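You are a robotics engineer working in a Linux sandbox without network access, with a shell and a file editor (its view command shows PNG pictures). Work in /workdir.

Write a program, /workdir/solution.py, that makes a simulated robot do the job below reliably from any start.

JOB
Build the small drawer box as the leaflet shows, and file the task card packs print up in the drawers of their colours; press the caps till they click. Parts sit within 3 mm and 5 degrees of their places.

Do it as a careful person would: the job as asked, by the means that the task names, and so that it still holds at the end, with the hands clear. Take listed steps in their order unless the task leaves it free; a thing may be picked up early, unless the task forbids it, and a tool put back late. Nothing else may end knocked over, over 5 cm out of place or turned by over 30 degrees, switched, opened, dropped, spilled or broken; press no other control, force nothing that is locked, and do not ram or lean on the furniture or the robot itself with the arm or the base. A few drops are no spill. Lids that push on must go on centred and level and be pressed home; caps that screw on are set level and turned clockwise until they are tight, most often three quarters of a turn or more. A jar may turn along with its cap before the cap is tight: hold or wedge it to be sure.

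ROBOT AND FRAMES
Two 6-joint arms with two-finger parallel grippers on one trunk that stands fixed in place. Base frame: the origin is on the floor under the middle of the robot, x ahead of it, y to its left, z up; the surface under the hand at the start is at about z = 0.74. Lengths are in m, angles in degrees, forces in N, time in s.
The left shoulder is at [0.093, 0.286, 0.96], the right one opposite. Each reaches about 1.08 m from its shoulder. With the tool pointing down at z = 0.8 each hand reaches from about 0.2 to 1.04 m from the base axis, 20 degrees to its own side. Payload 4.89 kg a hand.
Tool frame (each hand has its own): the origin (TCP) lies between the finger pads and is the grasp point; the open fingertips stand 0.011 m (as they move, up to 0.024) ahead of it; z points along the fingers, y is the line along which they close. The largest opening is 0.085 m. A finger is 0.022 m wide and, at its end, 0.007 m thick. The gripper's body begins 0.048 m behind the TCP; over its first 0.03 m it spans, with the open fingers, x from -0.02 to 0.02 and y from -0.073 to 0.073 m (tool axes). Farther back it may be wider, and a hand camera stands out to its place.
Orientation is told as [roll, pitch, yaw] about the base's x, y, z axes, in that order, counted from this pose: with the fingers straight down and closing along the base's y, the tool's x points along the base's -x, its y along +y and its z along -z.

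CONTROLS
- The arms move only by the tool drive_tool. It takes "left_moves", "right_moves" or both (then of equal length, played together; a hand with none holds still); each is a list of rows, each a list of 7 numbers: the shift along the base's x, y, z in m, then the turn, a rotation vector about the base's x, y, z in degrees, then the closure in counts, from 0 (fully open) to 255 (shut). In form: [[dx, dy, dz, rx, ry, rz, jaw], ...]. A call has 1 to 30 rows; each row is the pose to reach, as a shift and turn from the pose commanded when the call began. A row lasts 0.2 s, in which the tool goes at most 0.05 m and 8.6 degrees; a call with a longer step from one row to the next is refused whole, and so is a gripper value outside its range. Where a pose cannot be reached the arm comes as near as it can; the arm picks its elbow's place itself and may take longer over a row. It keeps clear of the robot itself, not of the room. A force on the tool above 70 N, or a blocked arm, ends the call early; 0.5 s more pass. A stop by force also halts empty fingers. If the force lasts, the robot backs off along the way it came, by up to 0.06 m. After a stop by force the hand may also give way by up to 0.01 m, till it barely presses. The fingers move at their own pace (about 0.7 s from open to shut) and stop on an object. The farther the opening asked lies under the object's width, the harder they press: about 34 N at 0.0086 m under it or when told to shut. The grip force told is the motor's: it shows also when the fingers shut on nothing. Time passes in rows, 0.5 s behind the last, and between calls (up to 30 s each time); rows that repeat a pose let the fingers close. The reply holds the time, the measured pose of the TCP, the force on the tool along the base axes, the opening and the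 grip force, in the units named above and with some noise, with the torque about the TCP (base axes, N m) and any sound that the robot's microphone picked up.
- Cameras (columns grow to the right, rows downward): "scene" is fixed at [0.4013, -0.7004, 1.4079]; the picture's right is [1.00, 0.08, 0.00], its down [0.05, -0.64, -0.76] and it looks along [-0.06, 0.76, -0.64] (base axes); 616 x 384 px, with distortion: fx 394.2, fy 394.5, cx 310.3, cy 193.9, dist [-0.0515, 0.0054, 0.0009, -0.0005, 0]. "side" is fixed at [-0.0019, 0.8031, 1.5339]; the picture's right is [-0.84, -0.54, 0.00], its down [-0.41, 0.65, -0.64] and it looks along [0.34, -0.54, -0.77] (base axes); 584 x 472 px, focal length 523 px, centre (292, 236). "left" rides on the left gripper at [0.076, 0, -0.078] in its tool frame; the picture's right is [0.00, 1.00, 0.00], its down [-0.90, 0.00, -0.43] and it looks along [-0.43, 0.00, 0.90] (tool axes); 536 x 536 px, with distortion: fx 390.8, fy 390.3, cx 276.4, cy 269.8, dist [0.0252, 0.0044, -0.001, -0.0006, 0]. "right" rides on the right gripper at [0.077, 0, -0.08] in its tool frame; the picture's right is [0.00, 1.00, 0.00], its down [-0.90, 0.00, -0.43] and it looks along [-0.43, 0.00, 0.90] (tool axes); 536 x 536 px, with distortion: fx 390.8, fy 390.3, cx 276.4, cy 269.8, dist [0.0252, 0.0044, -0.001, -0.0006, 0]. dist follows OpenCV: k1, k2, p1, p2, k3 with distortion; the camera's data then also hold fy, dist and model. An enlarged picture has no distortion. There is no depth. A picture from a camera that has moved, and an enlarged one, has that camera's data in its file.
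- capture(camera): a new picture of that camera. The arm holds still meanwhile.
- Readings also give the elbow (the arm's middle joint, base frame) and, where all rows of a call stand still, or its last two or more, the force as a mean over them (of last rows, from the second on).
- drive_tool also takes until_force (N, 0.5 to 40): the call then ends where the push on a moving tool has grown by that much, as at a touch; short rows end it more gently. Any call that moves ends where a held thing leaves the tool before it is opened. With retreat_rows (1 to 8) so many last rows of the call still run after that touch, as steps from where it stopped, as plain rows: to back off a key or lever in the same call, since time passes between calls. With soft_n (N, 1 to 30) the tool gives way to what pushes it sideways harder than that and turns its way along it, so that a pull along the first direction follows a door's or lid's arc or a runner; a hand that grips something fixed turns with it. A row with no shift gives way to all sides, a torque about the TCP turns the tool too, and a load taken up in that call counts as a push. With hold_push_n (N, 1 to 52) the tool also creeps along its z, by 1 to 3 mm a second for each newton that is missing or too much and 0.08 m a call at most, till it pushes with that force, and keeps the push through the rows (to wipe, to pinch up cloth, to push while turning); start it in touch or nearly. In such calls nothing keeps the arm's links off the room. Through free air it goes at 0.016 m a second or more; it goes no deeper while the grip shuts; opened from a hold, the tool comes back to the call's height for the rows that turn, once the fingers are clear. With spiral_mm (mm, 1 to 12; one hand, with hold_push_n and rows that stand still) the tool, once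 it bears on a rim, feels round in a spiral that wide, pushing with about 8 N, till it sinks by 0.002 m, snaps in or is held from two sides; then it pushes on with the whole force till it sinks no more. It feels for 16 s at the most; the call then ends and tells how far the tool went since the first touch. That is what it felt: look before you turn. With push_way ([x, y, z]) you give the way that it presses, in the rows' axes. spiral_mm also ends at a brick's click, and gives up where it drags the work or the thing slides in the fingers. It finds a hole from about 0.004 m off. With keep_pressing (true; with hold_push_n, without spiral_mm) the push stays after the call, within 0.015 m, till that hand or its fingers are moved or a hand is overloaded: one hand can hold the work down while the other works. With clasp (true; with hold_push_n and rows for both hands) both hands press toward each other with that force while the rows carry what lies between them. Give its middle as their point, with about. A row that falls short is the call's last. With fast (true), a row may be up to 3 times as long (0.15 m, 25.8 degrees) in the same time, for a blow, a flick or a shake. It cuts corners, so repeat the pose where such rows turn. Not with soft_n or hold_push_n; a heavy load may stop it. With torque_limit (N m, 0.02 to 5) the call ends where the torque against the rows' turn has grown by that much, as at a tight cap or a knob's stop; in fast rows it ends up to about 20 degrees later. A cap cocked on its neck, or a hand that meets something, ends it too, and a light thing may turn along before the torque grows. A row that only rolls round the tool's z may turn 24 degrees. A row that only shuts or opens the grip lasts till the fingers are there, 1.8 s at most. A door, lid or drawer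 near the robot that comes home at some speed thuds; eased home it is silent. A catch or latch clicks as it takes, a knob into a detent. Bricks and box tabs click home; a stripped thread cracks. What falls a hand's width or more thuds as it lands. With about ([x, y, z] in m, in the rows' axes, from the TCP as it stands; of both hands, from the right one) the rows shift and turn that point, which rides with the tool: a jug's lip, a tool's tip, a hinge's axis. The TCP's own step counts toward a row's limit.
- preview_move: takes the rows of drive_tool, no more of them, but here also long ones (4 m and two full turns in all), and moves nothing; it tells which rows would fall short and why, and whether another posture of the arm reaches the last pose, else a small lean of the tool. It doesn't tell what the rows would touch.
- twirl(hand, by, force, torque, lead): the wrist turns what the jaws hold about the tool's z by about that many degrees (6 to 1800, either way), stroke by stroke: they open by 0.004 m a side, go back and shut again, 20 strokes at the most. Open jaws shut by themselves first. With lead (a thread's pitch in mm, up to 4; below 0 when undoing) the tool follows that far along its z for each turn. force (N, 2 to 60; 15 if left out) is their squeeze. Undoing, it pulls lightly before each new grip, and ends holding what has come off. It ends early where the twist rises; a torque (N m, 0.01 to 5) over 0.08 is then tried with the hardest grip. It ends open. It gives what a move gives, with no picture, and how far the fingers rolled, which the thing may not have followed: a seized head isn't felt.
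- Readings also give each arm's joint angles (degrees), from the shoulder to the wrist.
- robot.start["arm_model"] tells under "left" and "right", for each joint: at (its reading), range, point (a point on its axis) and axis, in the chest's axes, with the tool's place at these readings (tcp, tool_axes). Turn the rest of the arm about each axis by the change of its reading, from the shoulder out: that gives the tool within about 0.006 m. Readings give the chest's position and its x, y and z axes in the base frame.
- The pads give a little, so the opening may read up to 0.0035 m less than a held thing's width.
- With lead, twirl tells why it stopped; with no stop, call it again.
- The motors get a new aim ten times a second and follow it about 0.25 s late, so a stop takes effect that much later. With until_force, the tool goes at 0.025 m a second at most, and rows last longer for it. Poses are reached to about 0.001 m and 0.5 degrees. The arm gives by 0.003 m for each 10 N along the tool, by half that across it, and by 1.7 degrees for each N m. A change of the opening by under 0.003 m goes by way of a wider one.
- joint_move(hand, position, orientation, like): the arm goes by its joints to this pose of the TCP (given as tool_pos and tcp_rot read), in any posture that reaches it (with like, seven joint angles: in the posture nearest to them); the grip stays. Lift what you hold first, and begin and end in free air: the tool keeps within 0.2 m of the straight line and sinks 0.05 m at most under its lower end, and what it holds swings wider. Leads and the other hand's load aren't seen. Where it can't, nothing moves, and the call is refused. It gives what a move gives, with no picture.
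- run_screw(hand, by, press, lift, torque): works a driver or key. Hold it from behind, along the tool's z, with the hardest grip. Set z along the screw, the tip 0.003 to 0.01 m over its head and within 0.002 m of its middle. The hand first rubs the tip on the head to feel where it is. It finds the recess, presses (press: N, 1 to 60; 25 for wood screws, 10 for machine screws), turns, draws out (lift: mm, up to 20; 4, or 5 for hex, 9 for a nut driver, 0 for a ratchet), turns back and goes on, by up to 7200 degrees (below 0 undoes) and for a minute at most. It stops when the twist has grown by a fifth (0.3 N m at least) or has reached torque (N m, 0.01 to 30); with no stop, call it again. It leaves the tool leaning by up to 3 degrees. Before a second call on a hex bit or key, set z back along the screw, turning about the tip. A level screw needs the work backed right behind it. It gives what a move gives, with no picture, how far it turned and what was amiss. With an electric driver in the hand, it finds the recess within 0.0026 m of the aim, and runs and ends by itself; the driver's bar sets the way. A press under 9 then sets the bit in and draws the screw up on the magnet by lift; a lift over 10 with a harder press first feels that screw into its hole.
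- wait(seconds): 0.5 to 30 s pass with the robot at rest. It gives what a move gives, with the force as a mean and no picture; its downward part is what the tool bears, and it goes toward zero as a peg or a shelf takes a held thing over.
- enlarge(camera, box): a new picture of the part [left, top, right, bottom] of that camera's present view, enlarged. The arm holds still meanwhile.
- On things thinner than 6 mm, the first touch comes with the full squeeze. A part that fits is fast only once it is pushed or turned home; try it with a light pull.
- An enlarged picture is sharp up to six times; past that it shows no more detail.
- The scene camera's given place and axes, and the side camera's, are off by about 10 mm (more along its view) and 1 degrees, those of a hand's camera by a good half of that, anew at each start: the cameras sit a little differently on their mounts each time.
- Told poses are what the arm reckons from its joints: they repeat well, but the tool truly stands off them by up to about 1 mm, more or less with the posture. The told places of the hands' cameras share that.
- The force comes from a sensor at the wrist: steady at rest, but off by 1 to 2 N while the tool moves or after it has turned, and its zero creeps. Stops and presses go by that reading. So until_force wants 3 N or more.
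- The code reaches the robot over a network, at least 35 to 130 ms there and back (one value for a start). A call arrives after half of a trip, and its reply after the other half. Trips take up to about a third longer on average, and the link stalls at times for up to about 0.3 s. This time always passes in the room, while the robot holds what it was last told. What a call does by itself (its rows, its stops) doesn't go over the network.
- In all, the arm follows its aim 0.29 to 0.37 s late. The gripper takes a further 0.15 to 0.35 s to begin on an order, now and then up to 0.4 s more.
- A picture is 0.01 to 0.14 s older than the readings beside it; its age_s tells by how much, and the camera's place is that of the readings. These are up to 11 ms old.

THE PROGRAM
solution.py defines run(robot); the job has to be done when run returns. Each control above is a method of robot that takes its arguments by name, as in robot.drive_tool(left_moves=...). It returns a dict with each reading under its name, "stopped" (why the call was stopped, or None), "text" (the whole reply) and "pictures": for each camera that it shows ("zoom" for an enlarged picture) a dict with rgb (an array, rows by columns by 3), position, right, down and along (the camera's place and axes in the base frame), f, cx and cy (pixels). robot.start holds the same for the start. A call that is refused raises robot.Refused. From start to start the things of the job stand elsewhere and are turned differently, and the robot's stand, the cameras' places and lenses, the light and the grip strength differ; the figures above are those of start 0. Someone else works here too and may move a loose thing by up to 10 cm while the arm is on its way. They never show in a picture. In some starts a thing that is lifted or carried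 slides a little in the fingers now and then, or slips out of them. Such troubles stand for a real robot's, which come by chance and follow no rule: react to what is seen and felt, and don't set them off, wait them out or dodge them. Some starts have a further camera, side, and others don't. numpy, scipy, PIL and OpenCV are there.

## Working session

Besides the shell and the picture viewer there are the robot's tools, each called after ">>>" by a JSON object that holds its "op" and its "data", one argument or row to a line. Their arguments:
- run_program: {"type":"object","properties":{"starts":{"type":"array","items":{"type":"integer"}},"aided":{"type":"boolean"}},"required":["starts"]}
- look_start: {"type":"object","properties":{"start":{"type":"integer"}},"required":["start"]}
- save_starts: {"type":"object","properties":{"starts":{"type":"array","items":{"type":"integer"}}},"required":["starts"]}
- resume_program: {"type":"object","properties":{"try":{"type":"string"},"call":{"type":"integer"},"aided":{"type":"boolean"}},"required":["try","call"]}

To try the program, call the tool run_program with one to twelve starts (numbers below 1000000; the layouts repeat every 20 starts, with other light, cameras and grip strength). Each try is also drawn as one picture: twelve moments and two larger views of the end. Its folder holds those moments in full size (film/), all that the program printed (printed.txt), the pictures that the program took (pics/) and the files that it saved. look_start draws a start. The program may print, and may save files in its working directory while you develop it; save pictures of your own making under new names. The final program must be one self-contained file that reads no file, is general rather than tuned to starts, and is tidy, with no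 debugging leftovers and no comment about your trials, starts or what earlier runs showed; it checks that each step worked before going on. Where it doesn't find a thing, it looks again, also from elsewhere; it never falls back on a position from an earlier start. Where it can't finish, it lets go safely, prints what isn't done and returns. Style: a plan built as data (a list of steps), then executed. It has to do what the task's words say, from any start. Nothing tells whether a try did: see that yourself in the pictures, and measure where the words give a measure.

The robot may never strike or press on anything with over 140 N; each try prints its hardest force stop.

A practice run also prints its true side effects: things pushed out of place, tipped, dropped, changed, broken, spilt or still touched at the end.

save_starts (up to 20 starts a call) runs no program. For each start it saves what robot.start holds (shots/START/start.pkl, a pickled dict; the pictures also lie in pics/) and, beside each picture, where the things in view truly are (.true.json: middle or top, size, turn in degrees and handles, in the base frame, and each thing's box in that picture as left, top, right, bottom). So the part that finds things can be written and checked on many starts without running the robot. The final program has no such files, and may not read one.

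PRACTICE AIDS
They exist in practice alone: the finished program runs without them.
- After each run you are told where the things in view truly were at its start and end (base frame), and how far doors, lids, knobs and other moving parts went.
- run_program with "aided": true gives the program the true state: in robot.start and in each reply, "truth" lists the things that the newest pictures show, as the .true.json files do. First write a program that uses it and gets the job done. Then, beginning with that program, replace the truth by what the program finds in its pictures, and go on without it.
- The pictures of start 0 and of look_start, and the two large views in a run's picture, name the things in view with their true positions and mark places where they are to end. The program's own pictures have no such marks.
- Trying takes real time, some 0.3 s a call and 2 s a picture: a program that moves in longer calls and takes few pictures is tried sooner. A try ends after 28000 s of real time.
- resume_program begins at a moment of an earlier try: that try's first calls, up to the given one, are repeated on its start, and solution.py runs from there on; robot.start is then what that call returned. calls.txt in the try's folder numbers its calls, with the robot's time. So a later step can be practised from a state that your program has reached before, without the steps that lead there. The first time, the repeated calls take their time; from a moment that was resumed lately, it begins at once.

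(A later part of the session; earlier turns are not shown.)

```bash
cd /workdir; sed -n 1,420p src/f_job.py
```

```text
# ---------------------------------------------------------------- places

LANE = Kind("lane", Shape([box(88, 76, (0, 30)), box(66, (-184, 0), (0, 30))], []), [])
BACK_SLOT = shift(0, 47.5, FLOOR)
SIDE_SLOTS = (shift(58.75, 0, FLOOR), level(-58.75, 0, FLOOR, 180))
SHELVES = [shift(z=FLOOR + PITCH * k) for k in range(len(COLOURS))]
AJAR = (-58, -58, -58, -5)
POCKETS = [shift(25.5 * side, 0, 4.5) for side in SIDES]
DROP = 6.0
PLATE_SEAT = shift(z=POST_TOP)
CAP_SEATS = [shift(x, y, POST_TOP + 5.5) for x, y in PINS]


def holding(hand, pose):
    """The tool's pose that gives the held thing this pose."""
    return pose @ inverse(hand.load.offset)


def upright(pose, height=0.0):
    """The pose stood straight, about the point at this height on its axis."""
    return level(*apply(pose, [0, 0, height]), yaw_of(pose)) @ shift(z=-height)


def on_runners(offset):
    """A drawer's pose in the frame, set to the height at which it lies on the front ends of the nearest runners."""
    return raised(offset, -wrap(apply(offset, [0, -43 - offset[1, 3], 0])[2] - FLOOR, PITCH))


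def turns(thing, pose):
    """All the poses in which the thing is the same as in this one."""
    return [pose @ turn(z=yaw) for yaw in range(0, 360, thing.kind.period)]


def table_area(bench):
    """The part of the table that is sure to be there: all between the things, and back to the leaflet's stand."""
    points = [point[:2] for thing in bench.parts + bench.boards for point in thing.hull()]
    points += [(bench.leaflet.pose[0, 3] + 170, point[1]) for board in bench.boards for point in board.hull()]
    return cv2.convexHull(np.float32(points))


def on_table(bench, points):
    return all(cv2.pointPolygonTest(bench.area, point[:2].tolist(), False) >= 0 for point in points)


def in_lane(bench, site):
    lane = Thing(LANE, offset=site)
    return [thing for thing in bench.parts if thing is not bench.frame and not thing.carrier
            and lane.distances(apply(thing.pose, skin(thing.kind.bounds, 15))).min() < 0]


def choose_site(bench):
    """Where the frame can stand on the bare table with its front to the robot and room for a drawer before it."""
    floor, tall = patch(70, 60, 3, 20), skin(FRAME.bounds, 30)
    x, y = bench.frame.pose[:2, 3]
    options = []
    for dx, dy in itertools.product(range(-140, 141, 20), range(-130, 131, 10)):
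        site = level(x + dx, y + dy, TABLE, -90)
        flat = min([50, *(board.distances(apply(site, floor)).min() for board in bench.boards)])
        room = min(thing.distances(apply(site, tall)).min() for thing in (bench.leaflet, bench.back, *bench.sides))
        if flat > 10 and room > 25 and site[0, 3] > 390 and on_table(bench, apply(site, corners(BASE))):
            reach = min(340, *(np.linalg.norm(apply(site, [0, -170, 0])[:2] - hand.base) for hand in bench.hands))
            ease = min(flat, 30) / 15 + min(room, 70) / 25 + site[0, 3] / 200 + reach / 30
            options.append((len(in_lane(bench, site)) - ease, site))
    if not options:
        raise Setback("there is no room to build the box")
    return min(options, key=lambda option: option[0])[1]


def free_places(bench, thing):
    """Roomy, flat and near places where the thing could be laid, each turned every way."""
    lane, reach = Thing(LANE, offset=bench.site), np.linalg.norm(thing.kind.bounds[1, :2])
    low, high = bench.area[:, 0].min(axis=0), bench.area[:, 0].max(axis=0)
    spots = patch((max(low[0], 240), high[0]), (low[1], high[1]), TABLE + 10, 12)
    rooms = np.min([other.distances(spots) - 30 * (other.hull()[:, 2].max() > TABLE + 60)
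                    for other in (lane, *bench.around(thing, *bench.boards))], axis=0) - reach
    options = []
    for spot, room in zip(spots[rooms > 2], rooms[rooms > 2]):
        if on_table(bench, dots(ring(*spot, reach), 50)):
            rim = dots(ring(*spot[:2], TABLE + 3, max(reach, 40)), 20)
            on_board = np.any([board.distances(rim) < 0 for board in bench.boards] or [[False]], axis=0)
            cramped = min(np.linalg.norm(spot[:2] - hand.base) for hand in bench.hands) < 295
            cost = np.linalg.norm(spot - thing.pose[:3, 3]) / 15 - min(room, 25) + 25 * (on_board.any() != on_board.all()) + 25 * cramped
            options.append((cost, level(*spot[:2], TABLE + BOARD * on_board.any(), yaw_of(thing.pose))))
    places = []
    for _, place in sorted(options, key=lambda option: option[0]):
        if len(places) < 3 and all(distance(place, other) > 20 for other in places):
            places.append(place)
    return [place @ turn(z=yaw) for place in places for yaw in range(0, 360, 45)]


def free_racks(bench):
    """Places for the back panel, which can't stand by itself: the slots that the side panels have left."""
    return [level(*rack.pose[:2, 3], TABLE + BOARD, yaw_of(rack.pose) + yaw) for rack in bench.racks[1:] for yaw in ACROSS
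            if not any(map(rack.holds, bench.sides))]


# ---------------------------------------------------------------- carrying

def lift(bench, hand):
    """Lifts the held thing; a drawer that reaches into the frame is drawn out of it first."""
    inside = apply(inverse(bench.frame.pose), hand.load.hull())
    if hand.load.kind is DRAWER and bench.frame.holds(hand.load):
        hand.move(shift(*bench.frame.pose[:2, 1] * (-66 - inside[:, 1].max()), 0.5) @ hand.pose, step=5)
        hand.source = hand.pose
    hand.move(raised(hand.pose, 30), step=12, rest=0)


def lay_down(bench, hand, goal):
    """Sets the held thing down and looks whether it stands there."""
    thing = hand.load
    bench.travel(hand, holding(hand, raised(goal, 40)))
    bench.check_load(hand, hand.look(thing.hull(10)))
    hand.move(holding(hand, raised(goal, 30)), rest=1)
    hand.move(holding(hand, raised(goal, -1.5)), step=2.5, until_force=5)
    if hand.stopped and hand.body(hand.pose, hand.gap)[:, 2].min() < thing.hull()[:, 2].min() + 1:
        hand.move(raised(hand.pose, 1.5), rest=0)
    bench.release(hand)
    thing.put(min(thing.kind.turned(goal, thing.kind.rests[0]), key=tilt_of))
    bench.rise(hand)
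    if not bench.confirm(thing, [hand.look(thing.hull(12))], close_look):
        bench.lose(thing, "does not lie where it was put")


def lay_aside(bench, thing, handy=lambda place: True):
    """Lays the thing at a free place: upright and handy if that can be done, else in the next best way."""
    kind, places = thing.kind, free_racks(bench) if thing.kind is BACK else free_places(bench, thing)
    rests = [[place @ kind.resting(spin) for place in places for spin in spins] for spins in kind.rests]
    for goals, usual in ((filter(handy, rests[0]), True), *((goals, False) for goals in rests)):
        taken = bench.take(thing, [raised(goal, DROP) for goal in goals], kind.grips if usual else kind.all_grips)
        if taken:
            lift(bench, taken[0])
            return lay_down(bench, taken[0], raised(taken[1], -DROP))
    bench.lose(thing, "is out of reach")


def fetch(bench, thing, goals, holds=None):
    """Lifts the thing so that it can go to one of the goals, by way of free places if need be."""
    holds = holds or thing.kind.grips
    for _ in range(4):
        taken = bench.take(thing, goals, holds)
        if taken:
            lift(bench, taken[0])
            return taken
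        lay_aside(bench, thing, lambda place: any(bench.ways(thing, place, goals, holds)))
    bench.lose(thing, "is out of reach")


def clear_lane(bench, site, wanted):
    for thing in in_lane(bench, site):
        if thing is not wanted:
            lay_aside(bench, thing)


def measure_frame(bench, views):
    frame = bench.frame
    if not bench.confirm(frame, views, sweep):
        bench.lose(frame, "is not where it was")
    frame.put(bedded(FRAME, upright(frame.pose, 70)))


def measure_drawer(bench, drawer, hand):
    """Measures the frame, the drawer in it and the packs in the drawer."""
    views = bench.look_at(drawer, margin=45, hand=hand)
    measure_frame(bench, views)
    for thing, method in ((drawer, settle), *((pack, settle_flat) for pack in bench.riders(drawer))):
        if not bench.confirm(thing, views, method):
            bench.lose(thing, "is not to be seen in its place")


def prepare(bench, thing, goals, holds=None):
    """Measures the frame with the hand that is going to bring this thing to it."""
    choice = bench.choose(thing, goals, holds or thing.kind.grips)
    measure_frame(bench, bench.look_at(bench.frame, hand=choice and choice[0]))


def aim(bench, view):
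    """Measures the frame in a picture from the hand that holds a part over it."""
    frame = bench.frame
    found = fit(FRAME.shape, frame.pose, [view], (1.5, 1.5, 0.2, 0.2, 0.2, 0.7), bench.screens(frame), axes=PLATE_SEAT)
    if found.support < 0.6:
        bench.lose(frame, "is not where it was")
    frame.put(upright(found.pose, POST_TOP))


def feel_in(hand, mouth, depth, offsets):
    """Lowers the held part from over the mouth into it, trying these offsets till it goes in.

    It always comes down in stages, because the joints have some play and settle only while they turn one way.
    """
    for offset in offsets:
        place = mouth @ shift(*offset)
        hand.move(holding(hand, raised(place, 14)), step=5, rest=0, until_force=10)
        for height in (7, 2):
            hand.move(holding(hand, raised(place, height)), step=5, rest=0, until_force=8)
        hand.move(holding(hand, raised(place, -depth)), step=1.2, rest=1, until_force=5)
        if not hand.stopped:
            return shift(*offset)
    raise Setback(f"the {hand.load.name} does not go in")


def leave_seated(bench, hand, carrier, seat, wider=14.0):
    """Lets go of the held thing in its seat and measures how it sits."""
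    thing = hand.load
    bench.release(hand, carrier, wider)
    thing.offset = seat
    bench.rise(hand)
    check_seated(bench, thing, seat, [hand.look(thing.hull(12))])


def check_seated(bench, thing, seat, views):
    """Measures the thing in these views and, unless they show it in its seat, along with its carrier in new ones."""
    method = settle_flat if thing.kind in (SIDE, BACK, PLATE) else settle
    if bench.confirm(thing, views, method) and lies_at(thing, thing.carrier.pose @ seat):
        return
    views = bench.look_at(thing, 3, 30)
    bench.confirm(thing.carrier, views, settle_flat)
    thing.offset = max(seat, thing.offset,
                       key=lambda guess: settle(thing.kind, thing.carrier.pose @ guess, views, bench.screens(thing)).evidence)
    if not bench.confirm(thing, views):
        bench.lose(thing, "is not to be seen in its place")
    if not lies_at(thing, thing.carrier.pose @ seat):
        raise Setback(f"the {thing.name} does not sit in its place")


# ---------------------------------------------------------------- the steps

def put_back(bench):
    """Sets down what a hand still holds where it came from."""
    for hand in bench.hands:
        if hand.load:
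            thing = hand.load
            if hand.gap > 1:
                bench.travel(hand, raised(hand.source, 50))
                hand.move(raised(hand.pose, TABLE - 1 - thing.hull()[:, 2].min()), step=4, until_force=8)
            bench.release(hand)
            thing.lost = True
            bench.rise(hand)


def hands_empty(bench):
    return not any(hand.load for hand in bench.hands)


def survey(bench):
    views, spots = [], []
    for hand in bench.hands:
        own = bench.overview(hand)
        hand.mount = CAMERA_MOUNT
        spots.append(calibrate(hand, own))
        hand.white = table_colour(own)
        views += own
    bench.leaflet = find_leaflet(np.vstack(spots), views)
    for name, things in itertools.groupby([thing for thing in bench.parts if thing.lost], lambda thing: thing.name):
        if name == SIDE.name:
            views += bench.look_at(bench.back, 2, 70)
        if not bench.spot(list(things), views):
            raise Setback(f"a {name} is not to be seen")
    slots = [bench.back.pose @ turn(z=90), *(side.pose @ shift(SIDE.centre[0]) for side in bench.sides)]
    bench.racks = [Thing(RACK, offset=slot, lost=False) for slot in slots]
    bench.boards = find_boards(views, bench.frame.pose[:2, 3])
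    bench.area = table_area(bench)
    bench.site = choose_site(bench)


def surveyed(bench):
    return bench.site is not None


def find_strays(bench):
    for thing in bench.parts:
        if thing.lost:
            bench.find_again(thing)
            if thing.bound and thing.bound[0].holds(thing):
                thing.put(thing.pose, thing.bound[0])


def all_found(bench):
    return not any(thing.lost for thing in bench.parts)


def stand_frame(bench):
    clear_lane(bench, bench.site, bench.frame)
    lay_down(bench, *fetch(bench, bench.frame, [bench.site]))


def frame_stands(bench):
    return surveyed(bench) and lies_at(bench.frame, bench.site, *((120, 25) if bench.riders(bench.frame) else (8, 4)))


def fit_panel(bench, panel, slot):
    if panel.kind is BACK:
        prepare(bench, panel, turns(panel, bench.frame.pose @ slot))
    hand, goal = fetch(bench, panel, turns(panel, bench.frame.pose @ slot))
    slot = inverse(bench.frame.pose) @ goal
    panel.bound = bench.frame, slot
    # Outside the frame the panel's near end stands out against the light table.
    bench.travel(hand, holding(hand, bench.frame.pose @ shift(*24 * unit(slot[:2, 3]), PIN_TOP + 4) @ slot))
    ends, whole = panel.hull(7), hand.look()
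    bench.check_load(hand, whole, hand.look(ends[apply(inverse(hand.pose), ends)[:, 0] > 0]))
    aim(bench, whole)
    goal = bench.frame.pose @ slot
    hand.move(holding(hand, raised(goal, PIN_TOP - 4)))
    offsets = [(0, 0), (0.6, 0), (-0.6, 0), (0, 0.9), (0, -0.9), (1.2, 0), (-1.2, 0), (0.6, 0.9), (-0.6, -0.9), (-0.6, 0.9), (0.6, -0.9)]
    goal = goal @ feel_in(hand, raised(goal, POST_TOP - FLOOR), 7, offsets if panel.kind is SIDE else [o[::-1] for o in offsets])
    hand.move(holding(hand, raised(goal, 4)), step=5, rest=0, until_force=15)
    hand.move(holding(hand, raised(goal, -5)), step=1.5, until_force=6)
    if panel.pose[2, 3] > goal[2, 3] + 12:
        raise Setback(f"the {panel.name} sticks in its grooves")
    leave_seated(bench, hand, bench.frame, slot)


def in_frame(bench, thing, seat):
    return thing.carrier is bench.frame and not thing.lost and lies_at(thing, bench.frame.pose @ seat)


def threading(shelf, side):
    """Poses in the frame that lead a drawer in with one back corner first.

    The corner goes to its post and down onto its runner, which line the drawer up before the rest follows.
    """
    high, dip = (3, 10) if shelf[2, 3] > FLOOR else (-0.3, -1)
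    stages = [(-3, -52, 8, 5, dip), (-3, -52, high, 5, dip), (-3, -40, high, 5, dip), (2, -40, high, 5, dip),
              (2, -40, high, 0, dip), (1, -40, -0.5, 0, dip), (0.5, -38, -0.3, 0, 0)]
    return [shelf @ shift((52.5 + x) * side, y, z) @ turn(z=yaw * side) @ turn(x=pitch) @ shift(-52.5 * side, -43.75)
            for x, y, z, yaw, pitch in stages]


def start_drawer(bench, drawer, shelf, ajar):
    """Brings the empty drawer so far onto its runners that it stays there."""
    frame, seat = bench.frame, shelf @ shift(y=ajar)
    drawer.bound = frame, seat
    if drawer.carrier:
        lay_aside(bench, drawer)
    clear_lane(bench, frame.pose, drawer)
    prepare(bench, drawer, [frame.pose @ seat], FRONT_GRIPS)
    hand, _ = fetch(bench, drawer, [frame.pose @ seat], FRONT_GRIPS)
    outside, gripped = frame.pose @ shelf @ shift(0, -122, 12), drawer.offset
    bench.travel(hand, holding(hand, outside))
    bench.check_load(hand, hand.look())
    if lies_at(drawer, hand.pose @ gripped, 1.5, 1.0):
        drawer.offset = gripped
    bench.tried[drawer] += 1
    way = [holding(hand, frame.pose @ pose) for pose in (*threading(shelf, SIDES[bench.tried[drawer] % 2]), raised(seat, 0.3))]
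    hand.move(way[0], step=10, rest=0)
    hand.drive(through(way, 4, 3), until_force=14)
    if hand.stopped or not bench.stays(frame, hand.look(), 7):
        hand.move(shift(*(outside[:2, 3] - drawer.pose[:2, 3])) @ hand.pose, step=5)
        bench.lose(frame, f"has caught the {drawer.name} at its opening")
    bench.release(hand, frame)
    bench.rise(hand)
    drawer.offset = seat @ turn(x=2)
    measure_drawer(bench, drawer, hand)


def on_shelf(bench, drawer, shelf, ajar):
    """Whether the drawer's back end lies on its runners."""
    if drawer.carrier is not bench.frame or drawer.lost:
        return False
    x, y, z = apply(inverse(shelf) @ drawer.offset, [0, 40, 0])
    return abs(x) < 6 and y > ajar + 25 and abs(z) < 7 and angle(drawer.offset, shelf) < 14


def measure_pack(bench, hand, pack):
    """Measures how the pack lies in its drawer, which should not have moved."""
    drawer, before = pack.carrier, pack.carrier.offset
    views = [hand.look(drawer.hull(5))]
    if not (bench.confirm(drawer, views) and distance(drawer.offset, before) < 2.5 and bench.confirm(pack, views, settle_flat)):
        drawer.offset = before
        bench.lose(pack, "is not to be seen in its place")


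def file_pack(bench, pack, drawer):
    """The fingers don't fit into the drawer, so the pack's far end is set down first and the held end let go."""
    def tilted(height):
        return drawer.pose @ pocket @ shift(0, 34.7 + height / 6, height) @ turn(x=-17) @ shift(y=-35)

    others = [other.pose for other in bench.riders(drawer) if other is not pack]
    pocket = max(POCKETS, key=lambda place: min((distance(drawer.pose @ place, other) for other in others), default=0))
    pack.bound, drawer.offset = (drawer, pocket), on_runners(drawer.offset)
    hand, goal = fetch(bench, pack, [tilted(7)], FOOT_GRIPS)
    bench.travel(hand, holding(hand, shift(*drawer.pose[:3, :3] @ [0, -38, 31]) @ goal))
    view = hand.look()
    bench.check_load(hand, view)
    if not bench.confirm(drawer, [view], settle_flat):
        bench.lose(drawer, "is not where it was")
    tools = [holding(hand, tilted(height)) for height in np.arange(0.5, 16, 0.5)]
    tool = next((tool for tool in tools if drawer.distances(hand.body(tool, hand.gap + 9)).min() > 1.8), None)
    if tool is None:
        raise Setback(f"the {pack.name} has slid too far in the fingers")
    past_runner = shift(*drawer.pose[:3, :3] @ -pocket[:3, 3] / 15) @ tool
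    hand.move(raised(past_runner, 34), step=15, rest=0)
    hand.move(raised(past_runner, 27), rest=0, until_force=6)
    hand.drive([*through([hand.pose, raised(tool, 18), tool], 4, 3), tool], until_force=4)
    if hand.stopped and distance(hand.pose, tool) > 4:
        bench.lose(drawer, "is in the way of the pack")
    bench.release(hand, drawer, 9)
    pack.offset = pocket
    bench.rise(hand)
    measure_pack(bench, hand, pack)


def filed(bench, pack, drawer):
    return pack.carrier is drawer and not pack.lost and any(lies_at(pack, drawer.pose @ pocket, 8, 9) for pocket in POCKETS)


def pocket_of(pack):
    """Where the pack should lie in its drawer; it will creep forward a little as the drawer is shut."""
    places = [pack.carrier.pose @ pocket @ shift(y=-pack.carrier.offset[1, 3] / 55) for pocket in POCKETS]
    return min(places, key=lambda place: distance(place, pack.pose))


def centre_pack(bench, pack, drawer):
    """Slides the pack to the middle of its pocket with two fingertips on its top."""
    choice = bench.choose(pack, [pocket_of(pack)], TOUCHES)
    if not choice:
        raise Setback(f"the {pack.name} is out of reach")
    hand, touch, _ = choice
    hand.set_gap(FULL_GAP)
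```

```bash
cd /workdir; sed -n 420,600p src/f_job.py; cat src/c_parts.py
```

```text
    hand.set_gap(FULL_GAP)
    bench.travel(hand, bench.hover(hand, pack.pose @ touch.pose))
    measure_pack(bench, hand, pack)
    if not centred(bench, pack, drawer):
        hand.grip(touch.opening)
        hand.move(pack.pose @ touch.pose, step=15, rest=0)
        hand.move(raised(hand.pose, -15), step=0.6, until_force=3)
        pressed = raised(hand.pose, -1.5)
        hand.drive(through([hand.pose, pressed, pocket_of(pack) @ inverse(pack.pose) @ pressed], 1, 1))
        pack.put(pocket_of(pack), drawer)
        bench.rise(hand)
        measure_pack(bench, hand, pack)


def centred(bench, pack, drawer):
    return filed(bench, pack, drawer) and lies_at(pack, pocket_of(pack), *((1.8, 3) if drawer.offset[1, 3] < -2.5 else (3, 5)))


def shut_drawer(bench, drawer, shelf):
    """Pushes the drawer home with a fingertip on each side of its knob.

    The fingers rise on the way, or the sagging drawer would jam; they go briskly, or the packs would creep.
    """
    def pushing(y):
        z = np.interp(y, [-66, -41, 0], [-14, 4, 6]) if shelf[2, 3] > FLOOR else 0
        return bench.frame.pose @ shelf @ shift(0, y, z) @ push

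    def depth():
        return drawer.offset[1, 3]

    for push, hand in itertools.product(PUSHES, sorted(bench.hands, key=lambda hand: distance(hand.pose, drawer.pose))):
        if hand.reaches(pushing(-75)) and hand.reaches(pushing(0)) and bench.manages(hand, pushing(depth() - 16), pushing(0)):
            break
    else:
        raise Setback(f"the {drawer.name} is out of reach")
    measure_drawer(bench, drawer, hand)
    bench.travel(hand, raised(pushing(depth() - 16), 50))
    hand.grip(36)
    hand.move(pushing(depth() - 12), step=15, rest=0, until_force=10)
    reach = 0.0
    for _ in range(4):
        hand.drive(map(pushing, np.arange(depth() - 8, -41, 4)), until_force=6)
        if not hand.stopped:
            hand.drive(map(pushing, np.arange(-7, max(depth(), -40), -10)[::-1]))
            hand.move(pushing(reach), step=3, until_force=6)
        felt = reach - distance(hand.pose, pushing(reach))
        drawer.offset = shelf @ shift(y=felt)
        hand.move(pushing(felt - 12), rest=0)
        if not bench.confirm(drawer, [hand.look()]) or depth() > -1.3:
            break
        reach = reach if felt < reach - 2 else min(reach - depth(), 4)
    hand.move(pushing(felt - 30), step=15, rest=0)
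    bench.rise(hand)
    measure_drawer(bench, drawer, hand)


def is_shut(bench, drawer, shelf):
    return in_frame(bench, drawer, shelf) and drawer.offset[1, 3] > -1.8


def fit_plate(bench, plate, seat):
    prepare(bench, plate, turns(plate, bench.frame.pose @ seat))
    hand, goal = fetch(bench, plate, turns(plate, bench.frame.pose @ seat))
    seat = inverse(bench.frame.pose) @ goal
    plate.bound = bench.frame, seat
    bench.travel(hand, holding(hand, raised(goal, 32)))
    bench.check_load(hand, hand.look())
    goal = goal @ feel_in(hand, raised(goal, PIN_TOP - POST_TOP), 7, [(0, 0), (1.5, 0), (-1.5, 0), (0, 1.5), (0, -1.5)])
    hand.move(holding(hand, raised(goal, -3)), step=2, until_force=8)
    leave_seated(bench, hand, bench.frame, seat)


def press_cap(bench, cap, seat):
    hand, goal = fetch(bench, cap, turns(cap, raised(bench.frame.pose @ seat, 10)))
    seat = inverse(bench.frame.pose) @ raised(goal, -10)
    # Held a little away from the camera, the cap leaves its pin in view.
    bench.travel(hand, holding(hand, raised(goal, 18)) @ shift(x=-14))
    bench.check_load(hand, hand.look(cap.hull(10)))
    aim(bench, hand.look())
    goal, clicks = bench.frame.pose @ seat, hand.clicks
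    goal = goal @ feel_in(hand, raised(goal, PIN_TOP - seat[2, 3]), 5, [(0, 0), (1.4, 0), (-1.4, 0), (0, 1.4), (0, -1.4)])
    for push in (14, 8, 8):
        hand.move(holding(hand, raised(goal, -12)), step=1, until_force=push)
        if hand.clicks > clicks:
            leave_seated(bench, hand, bench.frame, seat)
            return
    raise Setback("the cap does not click")


def clear_hands(bench):
    bench.make_way(None)


def hands_clear(bench):
    return all(distance(hand.pose, hand.rest) < 30 for hand in bench.hands)


# ---------------------------------------------------------------- the plan

TRIES, ROUNDS = 8, 180


@dataclass(eq=False)
class Step:
    """What to do and how to tell that it is done; after as many failures as its patience, the next steps go ahead."""
    text: str
    action: object
    done: object
    arguments: tuple = ()
    patience: float = np.inf


def make_plan(bench):
    plan = [Step("free the hands", put_back, hands_empty),
            Step("find the parts", survey, surveyed),
            Step("find what has moved", find_strays, all_found),
            Step("stand the frame with its front to the robot", stand_frame, frame_stands)]
    # A panel that has fallen may come within reach once the others are in.
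    panels = list(zip(("back", "right side", "left side"), (bench.back, *bench.sides), (BACK_SLOT, *SIDE_SLOTS)))
    plan += [Step(f"slide in the {name} panel", fit_panel, in_frame, (panel, slot), patience)
             for patience in (3, np.inf) for name, panel, slot in panels]
    for colour, shelf, ajar in zip(COLOURS, SHELVES, AJAR):
        drawer, packs = bench.drawers[colour], list(enumerate(bench.packs[colour], 1))
        plan.append(Step(f"start the {colour} drawer on its runners", start_drawer, on_shelf, (drawer, shelf, ajar)))
        plan += [Step(f"file {colour} pack {k}", file_pack, filed, (pack, drawer)) for k, pack in packs]
        plan += [Step(f"centre {colour} pack {k}", centre_pack, centred, (pack, drawer), patience=5) for k, pack in packs]
        plan.append(Step(f"shut the {colour} drawer", shut_drawer, is_shut, (drawer, shelf)))
    plan.append(Step("set the top plate on the pins", fit_plate, in_frame, (bench.plate, PLATE_SEAT)))
    plan += [Step(f"press on cap {k}", press_cap, in_frame, pair) for k, pair in enumerate(zip(bench.caps, CAP_SEATS), 1)]
    return plan + [Step("take the hands away", clear_hands, hands_clear)]


def run(robot):
    """Always does the first step of the plan that is not done, so a mishap leads back to the step that mends it."""
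    def open_steps():
        return [step for step in plan if not step.done(bench, *step.arguments)]

    def attempt(step):
        try:
            step.action(bench, *step.arguments)
        except (Setback, robot.Refused) as setback:
            print(f"While trying to {step.text}: {setback}.")
        return step.done(bench, *step.arguments)

    bench = Bench(robot)
    plan, failures = make_plan(bench), Counter()
    for _ in range(ROUNDS):
        step = next((step for step in open_steps() if failures[step] < step.patience), None)
        if not step or failures[step] == TRIES:
            break
        failures[step] = 0 if attempt(step) else failures[step] + 1
    for step in (plan[0], plan[-1]):
        if step in open_steps():
            attempt(step)
    undone = "; ".join(dict.fromkeys(step.text for step in open_steps()))
    print(f"Not done: {undone}." if undone else "The box is built and the packs are filed.")


# ---------------------------------------------------------------- parts
# Each part has its origin under its middle; x runs across the box and y to its back.

TABLE, BOARD = 740.0, 6.0
COLOURS = ("green", "yellow", "pink", "blue")
SIDES = (1, -1)
FLIPS = (turn(), turn(x=180), turn(y=180), turn(z=180))


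def patch(x, y, z, step=6.0):
    """Points that fill a level rectangle."""
    low, high = box(x, y, 0)
    spans = [np.linspace(a, b, int(np.ceil((b - a) / step)) + 1) for a, b in zip(low[:2], high[:2])]
    return np.array(list(itertools.product(*spans, [z])))


def loop(points, z):
    return [((*a, z), (*b, z)) for a, b in zip(points, points[1:] + points[:1])]


def border(x, y, z):
    return edges(box(x, y, (z, z)))


def short_edges(*solids):
    return [(a, b) for a, b in edges(*solids) if np.linalg.norm(np.subtract(a, b)) < 4]


def dots(lines, spacing=10.0):
    return Shape([], lines, spacing).points


def mirrored(items, axis=0):
    return [*items, *(np.multiply(item, 1 - 2 * np.eye(3)[axis]) for item in items)]


@dataclass(eq=False)
class Kind:
    """A kind of part.

    pattern lists (tint, whether it is there, points); twins are the turns that the pattern can't tell apart,
    and the part itself is the same again after a yaw by period. blocks lists (tint, solid) as seen from any side,
    handles (solid, axis) that the fingers can span, and rests the turns after which it can lie, the better ones first.
    """
    name: str
    shape: Shape
    pattern: list
    twins: tuple = ()
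    period: int = 360
    blocks: list = field(default_factory=list)
    grips: list = field(default_factory=list)
    handles: list = field(default_factory=list)
    rests: tuple = (FLIPS[:1],)

    def __post_init__(self):
        self.bounds = np.array([self.shape.solids[:, 0].min(axis=0), self.shape.solids[:, 1].max(axis=0)])
        self.middle = self.bounds.mean(axis=0)
        self.radius = np.linalg.norm(self.bounds[1] - self.middle)

    @property
    def centre(self):
        """The middle of its bulk, without knobs and handles."""
        return self.blocks[0][1].mean(axis=0)

    def turned(self, pose, spins):
        """The part's poses after each of these turns about its centre."""
        return [pose @ shift(*self.centre) @ spin @ shift(*-self.centre) for spin in spins]

    def resting(self, spin):
        """The pose of the part at rest on the origin after this turn."""
        points = apply(spin, np.vstack([corners(solid) for solid in self.shape.solids]))
        return shift(*-apply(spin, self.centre)[:2], -points[:, 2].min()) @ spin

    @cached_property
    def all_grips(self):
        """Its usual grips, and those for any other way it may lie."""
        return self.grips + [grip for solid, axis in self.handles for grip in pinches(solid, axis) if all(
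            clearances(self.shape.solids, apply(grip.pose, gripper_points(gap))).min() > 1.5 for gap in (grip.width + 4, grip.width + 20))]


FLOOR, POST_TOP, PIN_TOP = 12.0, 141.5, 156.0
PINS = [(58.75 * x, 42.5 * y) for y in SIDES for x in SIDES]
FRONT_POST = [(53.5, -46), (64, -46), (64, -34), (61, -34), (61, -39), (56.5, -39), (56.5, -34), (53.5, -34)]
BACK_POST = [(53.5, 34), (56.5, 34), (56.5, 39), (61, 39), (61, 34), (64, 34), (64, 54), (53.5, 54),
             (53.5, 49.75), (58.5, 49.75), (58.5, 45.25), (53.5, 45.25)]
POSTS = mirrored([box((53.5, 64), span, (FLOOR, POST_TOP)) for span in ((-46, -34), (34, 54))])
BASE = box(70, 60, (0, FLOOR))
FRAME = Kind("frame", Shape(
    [BASE, *POSTS, *(box((x - 2.5, x + 2.5), (y - 2.5, y + 2.5), (POST_TOP, PIN_TOP)) for x, y in PINS)],
    [*edges(BASE), *border(45, (-58.1, -48.9), FLOOR + 0.2), *(line for line in edges(*POSTS) if line[0][2] != line[1][2]),
     *mirrored(loop(FRONT_POST, POST_TOP) + loop(BACK_POST, POST_TOP)) * 3,
     *(line for x, y in PINS for line in ring(x, y, PIN_TOP, 1.6))]),
    [("navy", True, patch(64, (-42, 54), 10, 12)), ("white", True, patch(40, (-54, -53), 10)),
     ("navy", False, dots(border(77, 67, 7), 15))], (turn(z=180),))

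PITCH = 33
RUNNERS = [box((-10.25, -5.25), 43, (PITCH * k - 3, PITCH * k)) for k in (1, 2, 3)]
SIDE_SOLIDS = [box(1.75, 38.3, (0, 129)), box((-5.25, -1.75), 33.25, (0, 129)), *RUNNERS]
SIDE = Kind("side panel", Shape(SIDE_SOLIDS, edges(*SIDE_SOLIDS) + short_edges(*SIDE_SOLIDS[:2]) * 6),
            [*(("navy", True, patch((-2, -2), 31, z)) for z in (125, 112)),
             ("navy", False, np.vstack([patch((-2, -2), (44, 50), 125), patch((-2, -2), (-44, -50), 125)])),
             ("navy", False, np.vstack([patch((x, x), 30, 133) for x in (-11, 7)]))], (turn(z=180),))

BACK_SOLID = box(57.75, 1.75, (0, 129))
BACK = Kind("back panel", Shape([BACK_SOLID], edges(BACK_SOLID) + short_edges(BACK_SOLID) * 12),
            [*(("navy", True, patch(53, 0, z)) for z in (125, 112)),
             ("navy", False, np.vstack(mirrored([patch((63, 69), 0, 125)]))),
             ("navy", False, np.vstack([patch(50, (y, y), 133) for y in (-8, 8)]))], (turn(y=90),), 180)

RIM = 28.0
WALLS = mirrored([box((49.5, 52.5), 43.75, (0, RIM))]) + mirrored([box(52.5, (40.75, 43.75), (0, RIM))], 1)
KNOB_LINES = [*mirrored([((7, -58, 14), (7, -52.5, 14)), ((3.8, -51, 14), (3.8, -44.5, 14))]),
              *(apply(shift(0, y, 14) @ turn(x=90), line) for y, radius in ((-61.25, 5.6), (-51.75, 6.8))
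                for line in ring(0, 0, 0, radius)[:6])]
DRAWER = Kind("drawer", Shape(
    [*WALLS, box(52.5, 43.75, (0, 4.7)), box(1.5, 43.75, (0, 16.25)), box(4.5, (-61.25, -51.75), (9.5, 18.5))],
    [*edges(box(52.5, 43.75, (0, RIM))), *border(49.5, 40.75, RIM), *mirrored([((1.5, -40, 16.25), (1.5, 40, 16.25))]),
     *mirrored(border((1.5, 49.5), 40.75, 4.7)), *KNOB_LINES * 2]),
    [("strong", True, dots(border(46, 37, 22) + border(20, 15, 22))), ("strong", False, dots(border(60, 51, 16)))],
    (*FLIPS[1:], *(turn(z=90) @ flip for flip in FLIPS)))

PACK = Kind("pack", Shape([box(20, 35, (0, 18))], edges(box(20, 35, (0, 18)), *mirrored([box(20, (7, 7), (0, 18))], 1)), 2),
            [("strong", True, patch(16, 4, 18)), *(("pale", True, part) for part in mirrored([patch(16, (12, 31), 18)], 1)),
             ("strong", False, dots(border(27, 14, 18), 6))])

LID = box(70, 56, (0, 5))
PLATE = Kind("top plate", Shape(
    [LID, box(30, 6, (19, 26)), *mirrored([box((22, 30), 5.5, (5, 19))])],
    [*edges(LID), *border(30, 6, 26), *(line for x, y in PINS for line in ring(x, y, 5, 3.9))]),
    [("navy", True, np.vstack(mirrored([patch(64, (18, 50), 4, 12)], 1))), ("metal", True, patch(25, 2, 26)),
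     ("navy", False, dots(border(76, 62, 4), 15))], (turn(x=180),), 180)

CAP_RINGS = [ring(0, 0, z, radius, 32) for z, radius in ((0, 8), (12, 8), (15, 5))]
CAP = Kind("cap", Shape(
    [box(5.6, 5.6, (0, 12)), box(7.4, 3, (0, 12)), box(3, 7.4, (0, 12)), box(3.5, 3.5, (0, 15))],
    ring(0, 0, 0, 3.3, 16) + ring(0, 0, 15, 5, 16), 1.5,
    [*CAP_RINGS[0], *CAP_RINGS[1], *((a, b) for low, high in zip(CAP_RINGS, CAP_RINGS[1:]) for (a, _), (b, _) in zip(low, high))]),
    [("black", True, patch(4, 4, 9, 4)), ("black", False, dots(ring(0, 0, 9, 14, 16)))],
    (turn(), turn(y=180), *(turn(z=yaw) @ turn(y=90) for yaw in range(0, 360, 30))), 30)

FRAME.blocks = [("navy", BASE)]
SIDE.blocks = [("navy", box((-5.25, 1.75), 38, (0, 129)))]
BACK.blocks = [("navy", BACK_SOLID)]
DRAWER.blocks = [("strong", box(52.5, 43.75, (0, RIM)))]
PACK.blocks = [("faint", PACK.bounds), ("strong", box(20, 7, (0, 18)))]
PLATE.blocks = [("navy", LID)]
CAP.blocks = [("black", box(7, 7, (0, 15)))]
# A pack's title and a drawer's knob tell which way round they lie.
MARKS = {PACK: patch(15, (20, 30), 18, 0.5), DRAWER: patch(9, (-62, -50), 16, 0.5)}

RACK = Kind("rack", Shape([box(9, 27, (0, 27))], []), [])
LEAFLET = Kind("leaflet", Shape([box(213, (0, 345), (-260, 0))], []), [])
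LEAFLET_PLAN_VIEW = patch((61, 141), (22, 82), 0)


@dataclass(eq=False)
class Grip:
    """The tool's pose on a part, the part's width there and the opening to come with."""
    pose: np.ndarray
    width: float
    opening: float
    cost: float = 0.0


def grips(spots, yaws, width, opening, leans=(0, -12, 12, -25, 25), cost=0.0):
    """Grips from above whose fingertips end at these spots."""
    return [Grip(tool_pose(x, y, z, yaw, lean) @ shift(z=-fingertip(width) - abs(lean) / 12),
                 width, opening, cost + abs(lean) / 6)
            for x, y, z in spots for yaw in yaws for lean in leans]


def pinches(solid, axis):
    """Grips from all round across this axis of a solid, as deep as they go without reaching past it."""
    size, closing = solid[1] - solid[0], np.eye(3)[axis]
    for way in np.vstack([np.delete(np.eye(3), axis, 0) * side for side in SIDES]):
        across, facing = np.cross(closing, way), shift(*solid.mean(axis=0))
        facing[:3, :3] = np.c_[across, closing, way]
        length, height = abs(size @ across), abs(size @ way)
        count = max(1, int(length / 22))
        for x, yaw, lean in itertools.product(22 * (np.arange(count) - (count - 1) / 2), ALONG, range(-60, 61, 15)):
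            z = max(height / 2 - 20, 1.5 - height / 2) + 11 * abs(np.sin(np.radians(lean)))
            yield Grip(facing @ tool_pose(x, 0, z, yaw, lean) @ shift(z=-fingertip(size[axis])),
                       size[axis], min(size[axis] + 15, FULL_GAP), 12 + abs(x) / 10)


ACROSS, ALONG = (90, -90), (0, 180)
FRAME.grips = grips([(59 * side, y, 111) for side in SIDES for y in (-40, 44)], ACROSS, 10.4, 34, (0,))
SIDE.grips = grips([(-1.75, 0, 102.5)], ACROSS, 7, 26, (0, -15, 15))
BACK.grips = grips([(0, 0, 93)], ALONG, 3.5, 24, (0, -15, 15))
FRONT_GRIPS = grips([(x, -42.25, 8) for x in (-23, 23)], ALONG, 3, 22)
DRAWER.grips = (grips([(0, -2, 7)], ACROSS, 3, 22, (0, -12, 12, -22, 22)) + FRONT_GRIPS
                + grips([(x, 42.25, 8) for x in (-23, 23)], ALONG, 3, 22, cost=3))
FOOT_GRIPS = [grip for y, cost in ((-22, 0), (-13, 5)) for opening in (56, 48)
              for grip in grips([(0, y, 7)], ACROSS, 40, opening, cost=cost + (56 - opening) / 2)]
TOUCHES = [Grip(tool_pose(x, y, 27, -90, lean) @ shift(11 * np.sign(lean), 0, -fingertip(8)), 8, 8, abs(x) / 5 - y / 10)
           for x in (-6, 0, 6) for y in (0, -14, -27) for lean in (0, 25, 45)]
PACK.grips = (grips([(0, 0, 4)], ACROSS, 40, 56) + grips([(0, y, 4) for y in (-22, -11, 0, 11, 22)], ACROSS, 40, 48, cost=4)
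              + grips([(0, 0, 4)], ALONG, 70, 84, cost=6))
PLATE.grips = grips([(0, 0, 11)], ALONG, 12, 36)
# For a cap that has tipped over: the tool's angle to its axis, and where the fingertips end past and along that axis.
CAP_SLANTS = ((45, -0.3, 5), (60, 1.8, 8.5), (90, 1.8, 6), (90, 4, 6), (120, 1.8, 4.8), (135, 0, 6.5), (150, 0, 8), (180, 0, 8))
CAP.grips = (grips([(0, 0, 4)], range(0, 360, 30), 16, 32, (0, -15, 15, -28, 28))
             + [Grip(turn(z=yaw) @ tool_pose(-x, 0, z, 0, lean) @ turn(z=roll) @ shift(z=-fingertip(16)), 16, 28, 10 - x)
                for lean, x, z in CAP_SLANTS for yaw in range(0, 360, 30) for roll in ALONG])
PUSHES = [tool_pose(0, -43.75, 14.5, -90, lean) @ shift(-11, 0, -fingertip(36)) for lean in (27, 17)]

FRAME.handles = [(post, 0) for post in POSTS]
SIDE.handles = ([(box((-5.25, 1.75), 38, (z - 15, z + 15)), 0) for z in range(15, 129, PITCH)]
                + [(box((-10.25, 2.9), 38.3, (z - 11, z + 11)), 1) for z in range(15, 129, PITCH)])
BACK.handles = [(BACK_SOLID, 1)]
DRAWER.handles = [(wall, np.argmin(wall[1] - wall[0])) for wall in WALLS] + [(DRAWER.blocks[0][1], 2)]
PACK.handles = [(PACK.bounds, axis) for axis in range(3)]
PLATE.handles = [(LID, 2), (box(30, 6, (7, 26)), 1)]
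ON_SIDE = (turn(y=90), turn(y=-90), turn(x=-90), turn(x=90))
SIDE.rests, BACK.rests = (FLIPS[:2], ON_SIDE), (FLIPS[:2], ON_SIDE[:2])
CAP.rests, DRAWER.rests, PACK.rests = ((FLIPS[:1], sides, FLIPS[1:2]) for sides in (
    [turn(y=90) @ turn(z=roll) for roll in range(0, 360, 30)], ON_SIDE[:3], ON_SIDE))
```

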